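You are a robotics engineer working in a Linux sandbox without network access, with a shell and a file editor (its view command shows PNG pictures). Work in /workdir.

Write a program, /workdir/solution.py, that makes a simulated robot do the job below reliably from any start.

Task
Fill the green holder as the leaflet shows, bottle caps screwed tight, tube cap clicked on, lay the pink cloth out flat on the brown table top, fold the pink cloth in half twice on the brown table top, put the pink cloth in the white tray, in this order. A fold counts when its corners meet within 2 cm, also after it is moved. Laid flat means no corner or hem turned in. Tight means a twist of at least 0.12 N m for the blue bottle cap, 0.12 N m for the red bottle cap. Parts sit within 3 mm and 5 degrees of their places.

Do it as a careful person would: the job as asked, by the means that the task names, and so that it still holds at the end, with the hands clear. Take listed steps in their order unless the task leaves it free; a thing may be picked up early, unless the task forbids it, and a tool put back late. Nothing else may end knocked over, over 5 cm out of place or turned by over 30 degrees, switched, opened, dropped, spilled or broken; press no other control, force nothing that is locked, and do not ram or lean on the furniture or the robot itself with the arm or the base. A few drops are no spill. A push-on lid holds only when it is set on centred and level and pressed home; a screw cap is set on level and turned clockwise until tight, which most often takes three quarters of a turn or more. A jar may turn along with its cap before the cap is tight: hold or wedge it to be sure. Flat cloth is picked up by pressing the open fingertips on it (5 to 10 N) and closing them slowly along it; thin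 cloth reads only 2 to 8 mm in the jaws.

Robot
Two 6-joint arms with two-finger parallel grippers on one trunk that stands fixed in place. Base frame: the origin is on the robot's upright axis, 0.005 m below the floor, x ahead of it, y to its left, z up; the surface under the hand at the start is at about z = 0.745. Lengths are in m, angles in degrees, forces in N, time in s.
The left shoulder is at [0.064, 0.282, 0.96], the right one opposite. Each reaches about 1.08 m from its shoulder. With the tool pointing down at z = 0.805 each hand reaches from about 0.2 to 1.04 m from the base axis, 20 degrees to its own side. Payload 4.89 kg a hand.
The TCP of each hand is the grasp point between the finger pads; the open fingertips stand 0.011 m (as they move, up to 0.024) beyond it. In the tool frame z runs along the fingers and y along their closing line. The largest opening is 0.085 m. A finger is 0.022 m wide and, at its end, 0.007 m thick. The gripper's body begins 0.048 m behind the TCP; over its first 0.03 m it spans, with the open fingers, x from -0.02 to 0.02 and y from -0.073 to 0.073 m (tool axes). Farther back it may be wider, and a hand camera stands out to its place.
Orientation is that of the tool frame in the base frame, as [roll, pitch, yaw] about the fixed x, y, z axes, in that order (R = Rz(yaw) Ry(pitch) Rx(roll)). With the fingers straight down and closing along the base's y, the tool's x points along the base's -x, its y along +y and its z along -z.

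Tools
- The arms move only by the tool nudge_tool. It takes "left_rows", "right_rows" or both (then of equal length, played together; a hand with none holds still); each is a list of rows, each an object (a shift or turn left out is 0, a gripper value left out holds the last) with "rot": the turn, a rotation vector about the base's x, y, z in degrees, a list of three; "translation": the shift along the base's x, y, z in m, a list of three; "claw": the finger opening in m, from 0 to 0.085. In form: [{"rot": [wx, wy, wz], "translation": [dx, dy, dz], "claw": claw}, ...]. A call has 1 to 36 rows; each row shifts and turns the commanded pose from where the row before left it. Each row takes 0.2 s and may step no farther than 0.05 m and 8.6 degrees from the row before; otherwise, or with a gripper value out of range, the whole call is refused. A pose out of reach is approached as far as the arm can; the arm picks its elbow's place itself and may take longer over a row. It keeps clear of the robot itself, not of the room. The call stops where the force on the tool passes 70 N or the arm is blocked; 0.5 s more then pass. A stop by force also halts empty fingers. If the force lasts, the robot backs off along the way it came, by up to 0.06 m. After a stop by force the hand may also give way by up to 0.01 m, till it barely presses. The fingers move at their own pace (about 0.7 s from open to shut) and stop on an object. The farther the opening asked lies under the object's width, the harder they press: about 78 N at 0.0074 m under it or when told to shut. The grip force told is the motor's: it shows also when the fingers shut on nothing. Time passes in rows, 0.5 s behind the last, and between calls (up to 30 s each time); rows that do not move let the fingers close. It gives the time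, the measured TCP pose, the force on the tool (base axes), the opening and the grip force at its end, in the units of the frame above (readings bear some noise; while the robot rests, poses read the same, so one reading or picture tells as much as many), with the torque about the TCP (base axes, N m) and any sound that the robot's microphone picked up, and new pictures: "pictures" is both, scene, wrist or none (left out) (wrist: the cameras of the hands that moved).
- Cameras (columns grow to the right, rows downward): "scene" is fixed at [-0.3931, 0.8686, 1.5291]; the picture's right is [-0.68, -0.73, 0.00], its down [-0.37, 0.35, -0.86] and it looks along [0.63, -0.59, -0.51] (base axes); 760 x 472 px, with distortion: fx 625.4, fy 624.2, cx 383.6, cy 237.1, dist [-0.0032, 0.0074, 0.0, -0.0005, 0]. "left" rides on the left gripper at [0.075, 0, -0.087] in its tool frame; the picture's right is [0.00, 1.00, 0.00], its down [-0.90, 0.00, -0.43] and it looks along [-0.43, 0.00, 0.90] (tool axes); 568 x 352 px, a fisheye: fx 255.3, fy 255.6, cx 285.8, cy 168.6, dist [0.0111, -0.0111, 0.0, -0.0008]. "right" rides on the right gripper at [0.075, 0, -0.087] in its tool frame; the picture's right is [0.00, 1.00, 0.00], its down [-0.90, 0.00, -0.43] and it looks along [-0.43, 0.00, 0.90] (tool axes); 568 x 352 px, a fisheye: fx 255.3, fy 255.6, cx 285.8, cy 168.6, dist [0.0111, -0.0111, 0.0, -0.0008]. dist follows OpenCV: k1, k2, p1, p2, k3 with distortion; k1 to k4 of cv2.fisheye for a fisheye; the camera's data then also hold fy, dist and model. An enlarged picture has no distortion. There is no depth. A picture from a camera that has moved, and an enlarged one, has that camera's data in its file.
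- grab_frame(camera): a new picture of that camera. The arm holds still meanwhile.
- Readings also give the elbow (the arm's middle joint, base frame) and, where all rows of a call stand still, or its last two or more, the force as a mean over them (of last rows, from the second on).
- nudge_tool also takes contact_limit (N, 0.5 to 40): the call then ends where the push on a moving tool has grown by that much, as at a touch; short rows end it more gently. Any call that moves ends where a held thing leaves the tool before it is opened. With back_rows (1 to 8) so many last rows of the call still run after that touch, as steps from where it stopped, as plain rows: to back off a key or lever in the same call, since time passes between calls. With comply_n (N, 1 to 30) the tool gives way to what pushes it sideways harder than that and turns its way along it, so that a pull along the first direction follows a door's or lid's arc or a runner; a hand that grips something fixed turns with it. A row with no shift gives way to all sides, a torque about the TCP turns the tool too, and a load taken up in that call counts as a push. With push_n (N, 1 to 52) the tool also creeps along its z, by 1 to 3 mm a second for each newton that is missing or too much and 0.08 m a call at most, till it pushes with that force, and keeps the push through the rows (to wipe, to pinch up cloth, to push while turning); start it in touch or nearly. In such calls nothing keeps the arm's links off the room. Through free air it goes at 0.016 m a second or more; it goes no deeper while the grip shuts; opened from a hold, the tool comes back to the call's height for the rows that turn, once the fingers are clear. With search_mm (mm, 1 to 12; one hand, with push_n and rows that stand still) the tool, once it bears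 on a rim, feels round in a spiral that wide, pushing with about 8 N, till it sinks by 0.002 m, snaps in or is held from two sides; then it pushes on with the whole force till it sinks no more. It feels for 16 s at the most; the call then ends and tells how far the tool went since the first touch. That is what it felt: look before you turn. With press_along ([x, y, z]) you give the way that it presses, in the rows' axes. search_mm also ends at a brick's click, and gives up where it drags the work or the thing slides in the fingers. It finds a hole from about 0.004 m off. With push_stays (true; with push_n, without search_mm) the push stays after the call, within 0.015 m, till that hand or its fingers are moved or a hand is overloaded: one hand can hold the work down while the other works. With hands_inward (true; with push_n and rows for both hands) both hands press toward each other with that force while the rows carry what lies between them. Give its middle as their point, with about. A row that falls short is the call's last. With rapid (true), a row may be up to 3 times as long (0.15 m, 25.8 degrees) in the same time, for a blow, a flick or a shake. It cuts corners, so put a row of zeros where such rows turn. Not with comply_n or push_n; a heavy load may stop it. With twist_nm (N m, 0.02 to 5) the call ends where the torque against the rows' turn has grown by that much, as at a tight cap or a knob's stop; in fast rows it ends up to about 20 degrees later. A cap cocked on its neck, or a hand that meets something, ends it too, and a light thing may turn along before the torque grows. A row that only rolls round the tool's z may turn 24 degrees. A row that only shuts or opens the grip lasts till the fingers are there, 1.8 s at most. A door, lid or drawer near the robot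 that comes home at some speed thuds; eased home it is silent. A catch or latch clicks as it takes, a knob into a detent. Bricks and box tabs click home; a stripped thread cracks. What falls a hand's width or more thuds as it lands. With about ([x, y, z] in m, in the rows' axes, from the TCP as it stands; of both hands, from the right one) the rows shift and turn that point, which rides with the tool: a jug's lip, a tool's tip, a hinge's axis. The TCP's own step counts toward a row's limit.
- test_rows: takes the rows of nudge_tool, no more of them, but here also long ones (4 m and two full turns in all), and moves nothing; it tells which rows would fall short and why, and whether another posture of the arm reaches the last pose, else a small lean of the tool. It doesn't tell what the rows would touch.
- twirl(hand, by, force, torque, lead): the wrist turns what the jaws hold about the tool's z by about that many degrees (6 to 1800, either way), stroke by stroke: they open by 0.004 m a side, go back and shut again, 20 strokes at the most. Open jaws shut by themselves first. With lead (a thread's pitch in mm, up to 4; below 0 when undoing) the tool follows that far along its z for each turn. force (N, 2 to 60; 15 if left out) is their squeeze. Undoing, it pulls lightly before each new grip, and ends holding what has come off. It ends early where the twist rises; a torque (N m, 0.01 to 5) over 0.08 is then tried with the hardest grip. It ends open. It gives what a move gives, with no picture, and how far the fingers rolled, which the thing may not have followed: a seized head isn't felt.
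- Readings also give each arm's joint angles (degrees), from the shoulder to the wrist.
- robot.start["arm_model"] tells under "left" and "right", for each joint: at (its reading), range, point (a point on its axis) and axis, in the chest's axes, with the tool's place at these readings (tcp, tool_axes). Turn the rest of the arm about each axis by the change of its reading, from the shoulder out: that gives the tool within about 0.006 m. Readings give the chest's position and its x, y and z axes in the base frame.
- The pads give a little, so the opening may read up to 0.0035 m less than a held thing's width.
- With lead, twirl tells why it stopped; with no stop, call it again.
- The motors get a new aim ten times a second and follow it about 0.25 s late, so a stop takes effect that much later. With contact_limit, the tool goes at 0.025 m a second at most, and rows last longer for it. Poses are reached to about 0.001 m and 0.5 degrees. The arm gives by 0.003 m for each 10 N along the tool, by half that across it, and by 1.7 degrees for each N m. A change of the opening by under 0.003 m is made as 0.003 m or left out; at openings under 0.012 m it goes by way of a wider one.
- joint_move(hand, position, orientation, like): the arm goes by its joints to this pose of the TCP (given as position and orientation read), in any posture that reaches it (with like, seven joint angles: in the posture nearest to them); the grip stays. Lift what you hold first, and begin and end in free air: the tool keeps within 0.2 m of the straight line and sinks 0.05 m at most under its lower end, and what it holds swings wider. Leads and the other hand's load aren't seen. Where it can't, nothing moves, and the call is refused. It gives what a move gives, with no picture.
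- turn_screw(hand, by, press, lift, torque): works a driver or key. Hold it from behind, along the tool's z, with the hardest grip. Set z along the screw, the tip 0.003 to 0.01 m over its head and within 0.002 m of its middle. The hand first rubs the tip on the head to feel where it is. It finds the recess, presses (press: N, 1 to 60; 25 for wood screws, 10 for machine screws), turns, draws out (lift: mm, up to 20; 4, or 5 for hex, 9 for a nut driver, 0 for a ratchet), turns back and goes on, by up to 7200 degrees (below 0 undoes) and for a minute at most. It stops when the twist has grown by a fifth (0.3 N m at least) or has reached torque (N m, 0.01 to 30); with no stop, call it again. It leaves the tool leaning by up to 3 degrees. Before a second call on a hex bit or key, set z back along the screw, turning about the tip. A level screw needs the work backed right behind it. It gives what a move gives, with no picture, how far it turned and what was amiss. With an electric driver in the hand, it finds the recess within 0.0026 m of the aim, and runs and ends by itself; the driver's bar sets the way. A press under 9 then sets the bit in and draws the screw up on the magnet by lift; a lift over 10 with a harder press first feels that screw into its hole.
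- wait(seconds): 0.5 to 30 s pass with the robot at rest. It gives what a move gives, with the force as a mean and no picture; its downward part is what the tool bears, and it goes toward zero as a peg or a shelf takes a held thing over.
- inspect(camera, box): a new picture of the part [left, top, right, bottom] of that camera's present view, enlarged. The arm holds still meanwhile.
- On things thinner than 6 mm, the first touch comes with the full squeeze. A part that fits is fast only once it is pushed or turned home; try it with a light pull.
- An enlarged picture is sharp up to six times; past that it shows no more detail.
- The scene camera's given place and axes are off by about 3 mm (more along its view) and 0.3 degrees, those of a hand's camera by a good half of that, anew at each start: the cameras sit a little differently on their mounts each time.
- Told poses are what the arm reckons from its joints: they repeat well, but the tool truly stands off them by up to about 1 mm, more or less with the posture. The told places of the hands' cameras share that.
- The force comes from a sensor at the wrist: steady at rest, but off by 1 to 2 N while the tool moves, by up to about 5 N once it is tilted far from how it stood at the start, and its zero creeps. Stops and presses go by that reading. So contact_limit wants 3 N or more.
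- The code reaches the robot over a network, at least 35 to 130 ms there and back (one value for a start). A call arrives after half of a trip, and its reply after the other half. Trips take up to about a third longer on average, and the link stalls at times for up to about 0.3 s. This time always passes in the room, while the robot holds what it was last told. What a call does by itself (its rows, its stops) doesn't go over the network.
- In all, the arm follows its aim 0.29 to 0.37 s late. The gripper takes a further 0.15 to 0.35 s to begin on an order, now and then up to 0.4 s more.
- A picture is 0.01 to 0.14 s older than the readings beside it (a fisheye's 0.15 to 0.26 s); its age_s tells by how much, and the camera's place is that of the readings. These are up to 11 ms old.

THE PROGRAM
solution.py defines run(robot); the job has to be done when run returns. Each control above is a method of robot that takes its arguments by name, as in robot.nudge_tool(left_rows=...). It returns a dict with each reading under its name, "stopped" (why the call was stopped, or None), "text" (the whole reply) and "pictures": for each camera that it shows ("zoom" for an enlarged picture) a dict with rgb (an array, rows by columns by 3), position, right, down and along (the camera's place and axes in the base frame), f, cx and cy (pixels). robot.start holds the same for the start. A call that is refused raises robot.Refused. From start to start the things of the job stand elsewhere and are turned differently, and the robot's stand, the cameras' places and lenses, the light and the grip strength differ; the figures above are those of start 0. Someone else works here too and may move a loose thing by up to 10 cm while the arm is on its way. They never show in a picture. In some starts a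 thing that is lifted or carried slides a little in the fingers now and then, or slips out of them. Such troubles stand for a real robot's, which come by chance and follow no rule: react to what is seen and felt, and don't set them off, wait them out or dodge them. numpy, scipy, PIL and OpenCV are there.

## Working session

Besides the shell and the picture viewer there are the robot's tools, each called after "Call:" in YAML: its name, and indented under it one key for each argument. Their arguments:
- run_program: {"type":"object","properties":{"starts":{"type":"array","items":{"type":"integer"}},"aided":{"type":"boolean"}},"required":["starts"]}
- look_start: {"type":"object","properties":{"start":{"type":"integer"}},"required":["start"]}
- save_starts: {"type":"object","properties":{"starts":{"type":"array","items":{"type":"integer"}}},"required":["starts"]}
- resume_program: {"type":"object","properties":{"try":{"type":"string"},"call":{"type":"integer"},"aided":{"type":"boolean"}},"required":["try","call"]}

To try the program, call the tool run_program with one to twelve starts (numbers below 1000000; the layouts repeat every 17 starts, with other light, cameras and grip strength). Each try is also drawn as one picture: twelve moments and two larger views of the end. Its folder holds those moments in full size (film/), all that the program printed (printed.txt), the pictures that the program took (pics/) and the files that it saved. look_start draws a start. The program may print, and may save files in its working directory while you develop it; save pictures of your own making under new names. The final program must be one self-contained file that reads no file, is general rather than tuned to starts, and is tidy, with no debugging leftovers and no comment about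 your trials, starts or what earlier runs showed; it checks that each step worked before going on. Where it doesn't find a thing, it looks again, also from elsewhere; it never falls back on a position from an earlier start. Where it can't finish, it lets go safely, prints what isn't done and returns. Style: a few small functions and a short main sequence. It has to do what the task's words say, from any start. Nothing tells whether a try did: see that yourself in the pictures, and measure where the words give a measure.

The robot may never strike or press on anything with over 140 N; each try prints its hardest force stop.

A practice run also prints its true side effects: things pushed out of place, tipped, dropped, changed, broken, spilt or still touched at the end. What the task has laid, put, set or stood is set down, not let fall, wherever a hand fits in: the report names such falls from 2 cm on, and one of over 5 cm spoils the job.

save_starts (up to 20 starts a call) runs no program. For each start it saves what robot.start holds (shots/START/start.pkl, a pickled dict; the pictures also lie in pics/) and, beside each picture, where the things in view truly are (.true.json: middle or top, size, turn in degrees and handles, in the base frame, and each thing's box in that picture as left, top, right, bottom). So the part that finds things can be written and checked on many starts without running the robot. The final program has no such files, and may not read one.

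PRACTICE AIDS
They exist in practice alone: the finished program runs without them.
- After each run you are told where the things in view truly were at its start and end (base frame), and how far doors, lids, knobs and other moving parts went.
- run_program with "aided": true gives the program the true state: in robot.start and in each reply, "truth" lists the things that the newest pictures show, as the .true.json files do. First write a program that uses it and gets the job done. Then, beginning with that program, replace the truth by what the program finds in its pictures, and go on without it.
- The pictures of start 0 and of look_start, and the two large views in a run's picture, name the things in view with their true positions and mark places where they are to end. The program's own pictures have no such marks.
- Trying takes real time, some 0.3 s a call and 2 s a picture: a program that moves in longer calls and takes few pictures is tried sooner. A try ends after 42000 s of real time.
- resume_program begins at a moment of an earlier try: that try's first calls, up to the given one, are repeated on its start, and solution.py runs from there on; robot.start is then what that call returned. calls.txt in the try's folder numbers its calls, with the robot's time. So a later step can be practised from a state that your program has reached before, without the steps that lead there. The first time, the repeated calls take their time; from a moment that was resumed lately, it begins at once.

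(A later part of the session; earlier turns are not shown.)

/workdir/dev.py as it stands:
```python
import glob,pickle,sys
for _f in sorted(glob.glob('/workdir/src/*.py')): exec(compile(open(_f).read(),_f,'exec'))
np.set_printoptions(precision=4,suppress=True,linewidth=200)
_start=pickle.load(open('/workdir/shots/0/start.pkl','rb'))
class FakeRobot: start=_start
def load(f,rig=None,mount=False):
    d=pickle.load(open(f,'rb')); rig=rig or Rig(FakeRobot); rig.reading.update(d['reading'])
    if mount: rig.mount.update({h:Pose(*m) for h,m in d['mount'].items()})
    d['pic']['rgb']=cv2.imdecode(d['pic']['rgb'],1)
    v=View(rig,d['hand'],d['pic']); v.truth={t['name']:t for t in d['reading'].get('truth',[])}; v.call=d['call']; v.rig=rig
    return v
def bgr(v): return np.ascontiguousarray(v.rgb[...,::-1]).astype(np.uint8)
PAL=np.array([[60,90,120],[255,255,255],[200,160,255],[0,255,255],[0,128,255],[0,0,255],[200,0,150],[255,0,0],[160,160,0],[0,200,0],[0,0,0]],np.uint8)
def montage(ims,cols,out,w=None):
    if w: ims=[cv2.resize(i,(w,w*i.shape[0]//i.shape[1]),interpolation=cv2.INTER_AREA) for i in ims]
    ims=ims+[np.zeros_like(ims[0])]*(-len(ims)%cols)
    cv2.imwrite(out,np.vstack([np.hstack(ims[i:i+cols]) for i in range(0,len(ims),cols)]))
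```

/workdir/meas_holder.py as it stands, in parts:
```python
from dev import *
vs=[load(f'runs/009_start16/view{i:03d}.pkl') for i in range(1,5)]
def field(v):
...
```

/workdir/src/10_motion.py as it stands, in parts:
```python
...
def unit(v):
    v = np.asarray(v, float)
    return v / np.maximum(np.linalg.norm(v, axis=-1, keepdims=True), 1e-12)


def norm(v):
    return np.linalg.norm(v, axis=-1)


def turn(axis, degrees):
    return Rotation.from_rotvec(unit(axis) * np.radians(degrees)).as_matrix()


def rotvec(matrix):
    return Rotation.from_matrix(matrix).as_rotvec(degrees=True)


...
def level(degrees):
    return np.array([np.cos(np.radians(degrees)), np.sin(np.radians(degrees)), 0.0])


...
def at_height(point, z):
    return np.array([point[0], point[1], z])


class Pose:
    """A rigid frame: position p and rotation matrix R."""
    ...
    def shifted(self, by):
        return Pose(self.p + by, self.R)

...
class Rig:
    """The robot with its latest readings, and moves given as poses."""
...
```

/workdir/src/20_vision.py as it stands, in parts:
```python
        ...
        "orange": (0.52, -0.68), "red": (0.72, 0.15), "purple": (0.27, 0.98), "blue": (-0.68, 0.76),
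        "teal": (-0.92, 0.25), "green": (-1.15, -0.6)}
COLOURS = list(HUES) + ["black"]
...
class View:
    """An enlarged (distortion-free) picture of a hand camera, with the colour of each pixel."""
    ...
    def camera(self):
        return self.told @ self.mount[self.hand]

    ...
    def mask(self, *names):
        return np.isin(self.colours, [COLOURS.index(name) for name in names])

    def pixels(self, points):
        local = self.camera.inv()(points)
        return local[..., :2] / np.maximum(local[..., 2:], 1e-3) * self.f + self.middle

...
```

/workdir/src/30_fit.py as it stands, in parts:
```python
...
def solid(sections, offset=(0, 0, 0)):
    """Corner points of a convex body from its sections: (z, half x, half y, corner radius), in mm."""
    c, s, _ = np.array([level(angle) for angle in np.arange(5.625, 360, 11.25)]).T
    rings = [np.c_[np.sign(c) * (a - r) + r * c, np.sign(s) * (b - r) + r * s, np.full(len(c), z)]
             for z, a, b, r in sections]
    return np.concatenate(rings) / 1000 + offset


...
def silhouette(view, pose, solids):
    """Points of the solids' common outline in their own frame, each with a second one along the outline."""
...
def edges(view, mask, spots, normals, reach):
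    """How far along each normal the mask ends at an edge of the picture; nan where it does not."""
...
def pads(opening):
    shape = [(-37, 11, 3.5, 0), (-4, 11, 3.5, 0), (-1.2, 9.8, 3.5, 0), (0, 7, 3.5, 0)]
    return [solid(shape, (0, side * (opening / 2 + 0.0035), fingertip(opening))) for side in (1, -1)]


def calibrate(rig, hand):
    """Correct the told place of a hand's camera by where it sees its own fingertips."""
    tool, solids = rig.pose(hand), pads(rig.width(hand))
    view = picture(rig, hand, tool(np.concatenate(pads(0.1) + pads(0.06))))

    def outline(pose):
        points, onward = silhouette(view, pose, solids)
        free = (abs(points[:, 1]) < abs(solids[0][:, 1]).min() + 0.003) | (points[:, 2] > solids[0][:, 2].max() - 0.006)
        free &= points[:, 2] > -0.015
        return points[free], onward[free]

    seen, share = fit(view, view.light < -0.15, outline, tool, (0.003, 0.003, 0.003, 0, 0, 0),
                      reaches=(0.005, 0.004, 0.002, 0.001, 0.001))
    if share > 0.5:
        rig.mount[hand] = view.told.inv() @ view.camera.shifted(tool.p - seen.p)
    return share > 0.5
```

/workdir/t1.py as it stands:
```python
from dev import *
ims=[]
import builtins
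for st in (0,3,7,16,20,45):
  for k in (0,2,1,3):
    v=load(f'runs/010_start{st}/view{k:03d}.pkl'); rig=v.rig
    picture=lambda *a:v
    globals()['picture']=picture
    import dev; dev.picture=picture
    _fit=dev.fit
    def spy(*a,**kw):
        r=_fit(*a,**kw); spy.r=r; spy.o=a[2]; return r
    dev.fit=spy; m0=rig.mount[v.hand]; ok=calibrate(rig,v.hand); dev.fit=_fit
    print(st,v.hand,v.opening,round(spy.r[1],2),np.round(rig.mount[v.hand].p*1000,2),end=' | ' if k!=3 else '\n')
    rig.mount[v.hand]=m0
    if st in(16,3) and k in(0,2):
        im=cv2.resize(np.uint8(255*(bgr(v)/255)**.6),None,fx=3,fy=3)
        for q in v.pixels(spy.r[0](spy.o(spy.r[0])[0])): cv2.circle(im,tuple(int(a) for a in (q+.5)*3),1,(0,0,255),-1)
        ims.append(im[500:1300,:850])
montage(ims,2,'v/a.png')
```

View /workdir/v/a.png

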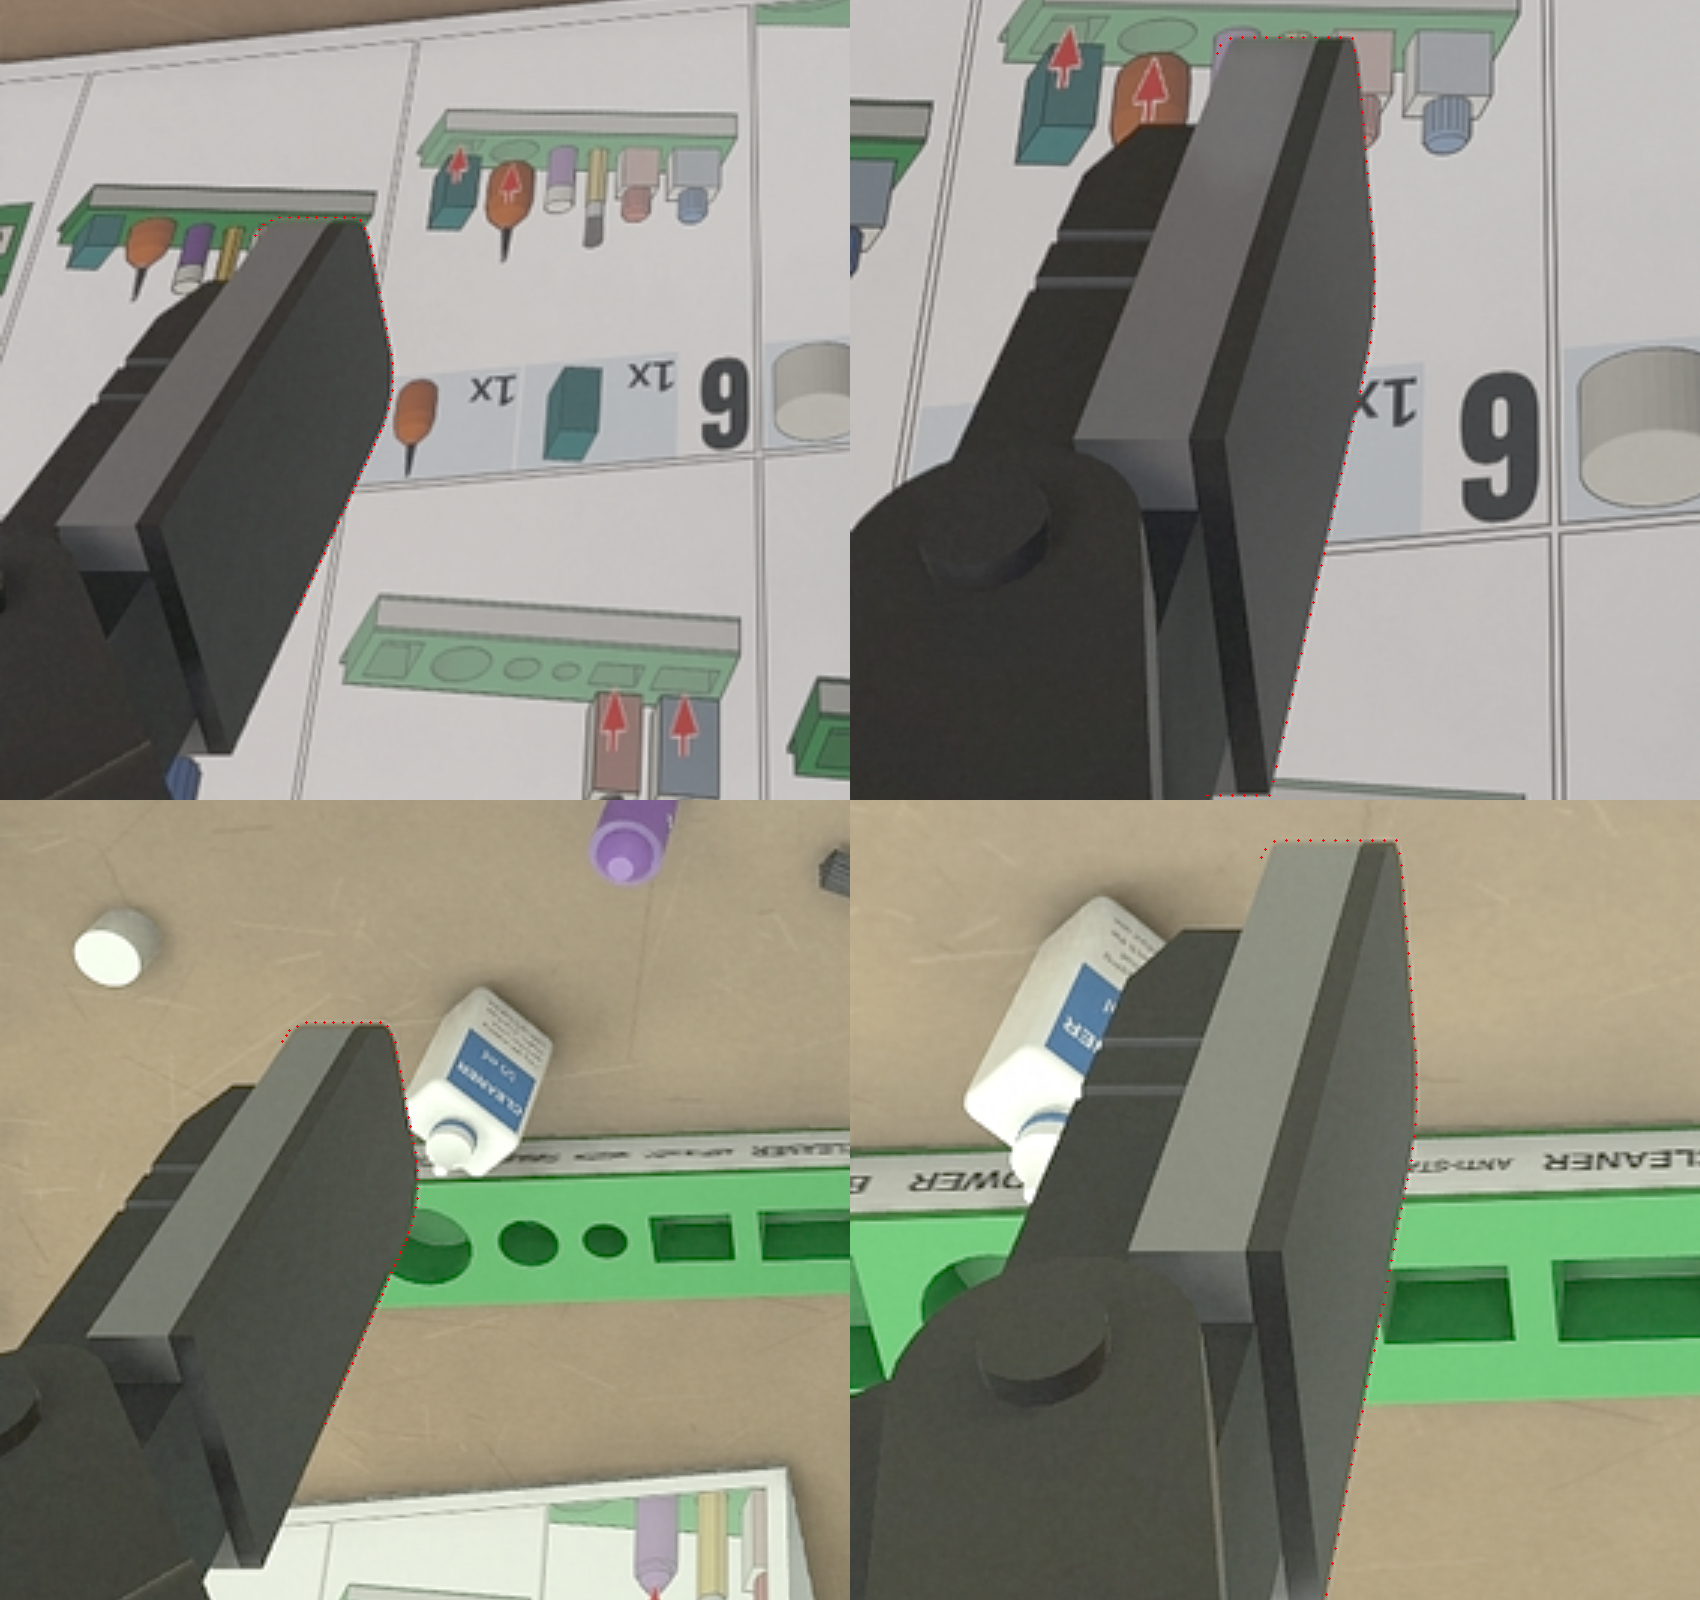

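```bash
cd /workdir && sed -i 's/shape = \[(-37, 11, 3.5, 0), (-4, 11, 3.5, 0), (-1.2, 9.8, 3.5, 0), (0, 7, 3.5, 0)\]/shape = [(z, half, 3.2, 0) for z, half in ((-37, 11), (-4, 11), (-1.2, 9.8), (0, 7))]/; s/opening \/ 2 + 0.0035/opening \/ 2 + 0.0032/; s/view.light < -0.15, outline/view.mask("black") | view.mask("white") \& (view.light < 0.1), outline/' src/30_fit.py && python3 t1.py && python3 - <<'E'
from dev import *
import dev
for st in (0,3,7,16,20,45):
    v=load(f'runs/010_start{st}/view005.pkl')
    g=v.rgb[...,1]-np.maximum(v.rgb[...,0],v.rgb[...,2])
    top=g>0.7*np.percentile(g[g>10],70); rest=(g>3)&~cv2.dilate(np.uint8(top),np.ones((5,5))).astype(bool)
    print(st,'top',np.percentile(v.hue[top],[5,50,95],axis=0).T.round(2).tolist(),np.percentile(v.light[top],[5,50,95]).round(2),'rest',np.percentile(v.hue[rest],[5,50,95],axis=0).T.round(2).tolist(),np.percentile(v.light[rest],[5,50,95]).round(2))
# side views for profiles
ims=[]
for n in ['cleaner_dropper_bottle','anti-static_dropper_bottle','purple_swab_tube','orange_dust_blower','blue_bottle_cap','white_tube_cap']:
    t,z=pickle.load(open(f'runs/009_start16/scene_{n}.pkl','rb')); im=z['rgb']; h,w=im.shape[:2]
    ims.append(cv2.resize(im[h//2-170:h//2+170,w//2-100:w//2+100,::-1],None,fx=1.5,fy=1.5,interpolation=cv2.INTER_CUBIC))
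print(z['along'],z['f'],z['position'])
montage(ims,6,'v/a.png')
E
```

```text
0 left 0.0853 0.95 [-0.31  1.05 -1.36] | 0 left 0.0403 0.99 [-0.5   0.83 -0.43] | 0 right 0.0853 0.98 [-2.47  0.21 -1.05] | 0 right 0.04 0.98 [-2.45 -0.03 -0.24]
3 left 0.0853 0.98 [ 1.82  0.19 -1.2 ] | 3 left 0.0401 0.95 [ 1.63  0.17 -0.44] | 3 right 0.0853 0.99 [ 0.25 -0.03  0.5 ] | 3 right 0.0401 0.99 [ 0.   -0.32  0.81]
7 left 0.0852 0.98 [ 1.51  1.39 -3.87] | 7 left 0.0399 0.99 [ 1.49  1.4  -2.92] | 7 right 0.0852 0.93 [-0.4  -0.68  1.37] | 7 right 0.0399 0.99 [-0.02 -0.4   2.18]
16 left 0.0853 0.98 [-1.35  0.28  0.07] | 16 left 0.04 0.92 [-1.34  0.08  1.3 ] | 16 right 0.0853 0.99 [-0.07  0.18 -1.93] | 16 right 0.04 0.96 [ 0.22 -0.13 -1.08]
20 left 0.0851 1.0 [1.5  0.2  2.63] | 20 left 0.0399 0.98 [1.43 0.23 3.58] | 20 right 0.0851 1.0 [ 0.17 -0.75 -1.68] | 20 right 0.0399 0.99 [ 0.26 -0.85 -1.07]
45 left 0.0851 0.98 [ 0.04 -1.01 -2.93] | 45 left 0.0399 0.98 [ 0.01 -1.11 -2.02] | 45 right 0.0851 0.99 [-0.75  1.4   0.39] | 45 right 0.0399 0.86 [-0.92  1.41  1.94]
0 top [[-1.07, -0.9, -0.71], [-0.35, -0.24, -0.12]] [-0.38 -0.07  0.25] rest [[-1.47, -0.46, -0.15], [-0.76, 0.09, 0.22]] [-1.62 -0.13  0.6 ]
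3 top [[-1.31, -1.05, -0.87], [-0.46, -0.29, -0.18]] [-0.43 -0.07  0.18] rest [[-2.25, -0.69, -0.43], [-0.97, -0.04, 0.12]] [-1.8  -0.43  0.24]
7 top [[-1.14, -0.99, -0.88], [-0.52, -0.4, -0.32]] [-0.29 -0.    0.1 ] rest [[-1.85, -0.68, -0.27], [-0.99, -0.15, 0.09]] [-1.64 -0.46  0.38]
16 top [[-0.91, -0.8, -0.64], [-0.37, -0.29, -0.16]] [-0.25 -0.05  0.21] rest [[-1.54, -0.18, -0.16], [-0.83, 0.17, 0.21]] [-1.49  0.37  0.84]
20 top [[-1.11, -0.91, -0.72], [-0.46, -0.31, -0.17]] [-0.35 -0.03  0.26] rest [[-1.86, -0.55, -0.22], [-0.96, -0.02, 0.22]] [-1.63 -0.32  0.76]
45 top [[-1.04, -0.86, -0.72], [-0.44, -0.31, -0.19]] [-0.39  0.03  0.22] rest [[-1.81, -0.58, -0.35], [-0.98, -0.08, 0.13]] [-1.68 -0.39  0.13]
[ 0.661  -0.6002 -0.4504] 3357.6 [0.0464 0.7317 1.2468]
```

View /workdir/v/a.png

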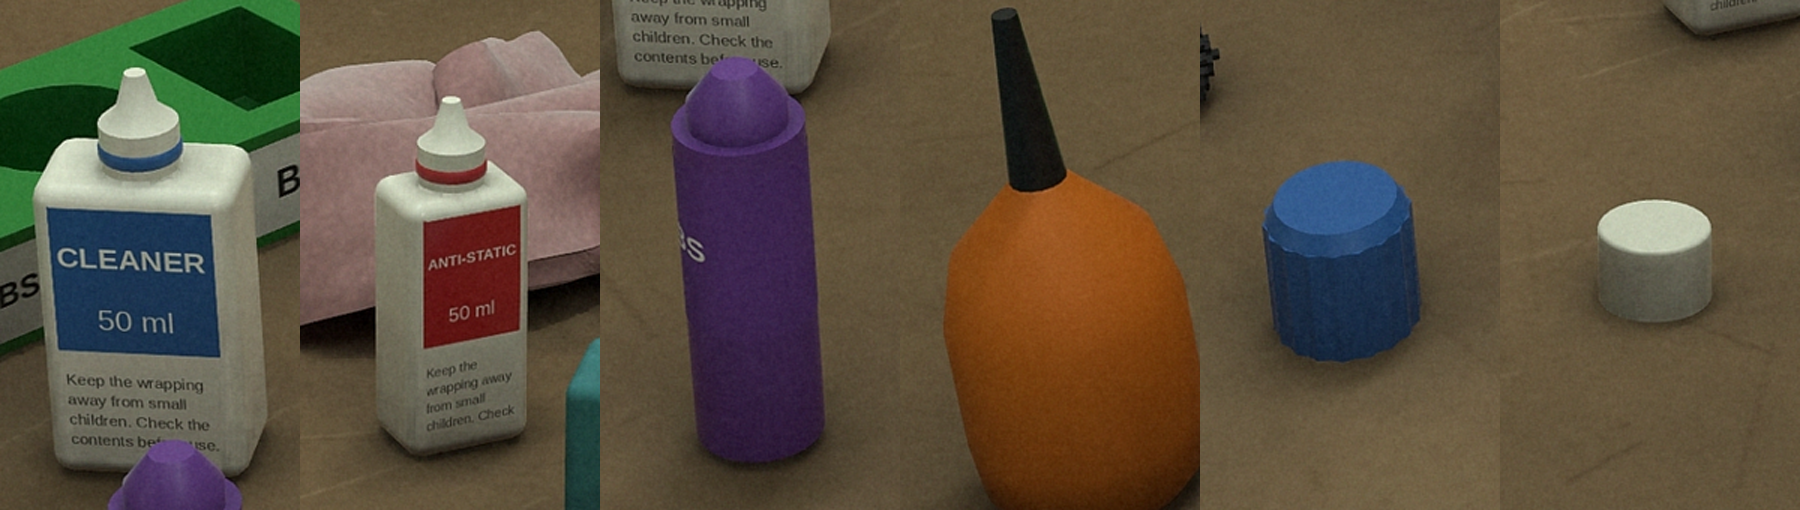

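```bash
cd /workdir && sed -i 's/"green": (-1.15, -0.6)}/"green": (-0.92, -0.31)}/' src/20_vision.py && cat > meas3.py <<'E'
from dev import *
import dev
rig=Rig(FakeRobot)
v=load('runs/010_start16/view000.pkl',rig); dev.picture=lambda *a:v; calibrate(rig,'left')
vs=[load(f'runs/009_start16/view{i:03d}.pkl',rig) for i in range(23)]
TR=vs[0].truth
R=lambda *zr:[(z,r,r,r) for z,r in zr]
def rbox(a,b,h,r,c): return [(0,a-c,b-c,max(r-c,.1)),(c*.3,a-c*.3,b-c*.3,max(r-c*.3,.1)),(c,a,b,r),(h-c,a,b,r),(h-c*.3,a-c*.3,b-c*.3,max(r-c*.3,.1)),(h,a-c,b-c,max(r-c,.1))]
bott=lambda p:[rbox(p[0],p[1],p[2],p[3],p[3]),R((p[2],p[4]),(p[5],p[4]),(p[5]+4.5,3.5)),R((p[5]+4,3.5),(81,p[6]))]
M={'cleaner dropper bottle':(5,['white','blue'],bott,[19,12,60,3,7.5,69,2]),
'anti-static dropper bottle':(7,['white','red'],bott,[15,11,60,3,7.5,69,2]),
'yellow dusting brush':(9,['yellow'],lambda p:[R((0,p[0]-p[2]),(p[2],p[0]),(p[1],p[0]))],[7.5,76,1.5]),
'purple swab tube':(11,['purple'],lambda p:[R((0,p[0]),(p[1],p[0])),R((p[1],p[2]),(66,p[3]),(72,p[4]))],[11,60,8.3,7.8,3.7]),
'orange dust blower':(13,['orange'],lambda p:[R((0,p[0]),(p[1],p[2]),(p[3],19),(p[4],p[5]),(p[6],p[7]))],[10,6,15.5,30,46,17,60,4.5]),
'teal polishing block':(15,['teal'],lambda p:[rbox(p[0],p[1],p[2],p[3],p[3])],[14,20,52,2.5]),
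'blue bottle cap':(17,['blue'],lambda p:[R((0,p[0]),(p[1],p[0]),(p[3],p[2]))],[11.3,20.5,9.5,23]),
'red bottle cap':(19,['red'],lambda p:[R((0,p[0]),(p[1],p[0]),(p[3],p[2]))],[11.3,20.5,9.5,23]),
'white tube cap':(21,['white'],lambda p:[R((0,p[0]),(p[1],p[0]))],[11.5,16])}
ims=[]
for n,(k,cols,shape,p0) in M.items():
    t=TR[n]; _,z=pickle.load(open('runs/009_start16/scene_'+n.replace(' ','_')+'.pkl','rb'))
    sv=View(rig,'right',z); views=[vs[k],vs[k+1],sv]
    pose=Pose(at_height(t['centre'],0.7495),turn(Z,t['yaw']))
    if 'brush' in n:
        ax=-level(t['yaw']); pose=Pose(np.array(t['centre'])-ax*.0575,np.c_[Z,np.cross(ax,Z),ax])
    p=np.array(p0,float); poses=[pose]*3
    masks=[cv2.morphologyEx(np.uint8(v.mask(*cols)),cv2.MORPH_CLOSE,np.ones((5,5))) for v in views]
    for it in range(4):
        S=[solid(s) for s in shape(p)]; obs=[]; sh=[]
        for i,v in enumerate(views):
            poses[i],s=fit(v,masks[i],lambda q:silhouette(v,q,S),poses[i],(.01,.01,0 if i<2 else .01,0,0,5)); sh.append(round(s,2))
            a,b=silhouette(v,poses[i],S); sp=v.pixels(poses[i](a)); nn=unit(v.pixels(poses[i](b))-sp)[:,::-1]*(1,-1)
            g=edges(v,masks[i],sp,nn,14/(it+1)+2); obs.append((sp+nn*g[:,None])[~np.isnan(g)])
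        def res(q):
            S=[solid(s) for s in shape(q[:len(p)])]; out=[]
            for i,v in enumerate(views):
                hs=[cv2.convexHull(np.float32(v.pixels(poses[i].shifted(np.r_[q[len(p)+2*i:][:2],0]/1000)(c)))) for c in S]
                out+=[max(cv2.pointPolygonTest(h,tuple(o),True) for h in hs)*norm(poses[i].p-v.camera.p)/v.f*1000 for o in obs[i][::2]]
            return np.r_[out,(q[:len(p)]-p0)*.1]
        q=np.r_[p,np.zeros(6)]+1e-9
        for _ in range(3):
            r=res(q);J=np.stack([(res(q+e*.05)-r)/.05 for e in np.eye(len(q))],1);w=1/np.sqrt(1+(r/.15)**2)
            q=q-np.linalg.lstsq(J*w[:,None],r*w,rcond=None)[0]
        p=q[:len(p)]
    print(n,p.round(1),sh,[((q.p-pose.p)*1000).round(1) for q in poses[:2]],[round(rotvec(q.R@pose.R.T)[2],1) for q in poses[:2]])
    for i,v in enumerate(views):
        im=bgr(v); a,b=silhouette(v,poses[i],S)
        for x in v.pixels(poses[i](a)): cv2.circle(im,tuple(int(round(c)) for c in x),1,(0,255,0),-1)
        if i==2: h,w=im.shape[:2]; im=im[h//2-230:h//2+230,w//2-230:w//2+230]
        if i: ims.append(cv2.resize(im,(320,320),interpolation=cv2.INTER_AREA))
montage(ims,6,'v/a.png')
E
python3 meas3.py
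```

```text
cleaner dropper bottle [18.9 12.  62.6  4.2  7.5 70.9  2.1] [np.float64(1.0), np.float64(0.6), np.float64(0.8)] [array([ 1.6, -0.6,  0. ]), array([-0.8,  0.3,  0. ])] [np.float64(-0.2), np.float64(-1.4)]
anti-static dropper bottle [15.1 11.  61.5  4.   7.6 70.3  1.8] [np.float64(1.0), np.float64(0.73), np.float64(0.99)] [array([-0.2, -1.1,  0. ]), array([-1. , -0.1,  0. ])] [np.float64(0.3), np.float64(0.7)]
yellow dusting brush [ 7.4 75.2  2.1] [np.float64(0.6), np.float64(0.96), np.float64(0.87)] [array([-0.9,  0.1,  0. ]), array([-1.6,  1.6,  0. ])] [np.float64(0.3), np.float64(0.4)]
purple swab tube [11.1 61.1 10.7  7.8  3.1] [np.float64(0.78), np.float64(0.83), np.float64(0.98)] [array([-0.3, -0.3,  0. ]), array([ 0.3, -0.4,  0. ])] [np.float64(6.0), np.float64(1.7)]
orange dust blower [11.5  6.7 17.5 35.3 44.6 17.3 59.5  4. ] [np.float64(1.0), np.float64(0.74), np.float64(0.83)] [array([0.3, 0.1, 0. ]), array([-3.1, -0.1,  0. ])] [np.float64(-3.5), np.float64(-6.5)]
teal polishing block [14.  20.  52.8  3.1] [np.float64(1.0), np.float64(1.0), np.float64(1.0)] [array([0.5, 0.2, 0. ]), array([-1. , -0.4,  0. ])] [np.float64(-0.1), np.float64(-0.0)]
blue bottle cap [11.3 19.6  9.6 22.8] [np.float64(1.0), np.float64(0.84), np.float64(0.99)] [array([-0.3,  1.8,  0. ]), array([-1.1,  0.8,  0. ])] [np.float64(5.9), np.float64(15.8)]
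red bottle cap [11.2 18.9  9.7 22.6] [np.float64(1.0), np.float64(1.0), np.float64(1.0)] [array([ 0.5, -0.1,  0. ]), array([0.5, 0.1, 0. ])] [np.float64(37.1), np.float64(5.7)]
white tube cap [11.4 15.8] [np.float64(1.0), np.float64(0.73), np.float64(0.9)] [array([ 1. , -0.3,  0. ]), array([-2.7, -0.3,  0. ])] [np.float64(6.0), np.float64(-6.8)]
```

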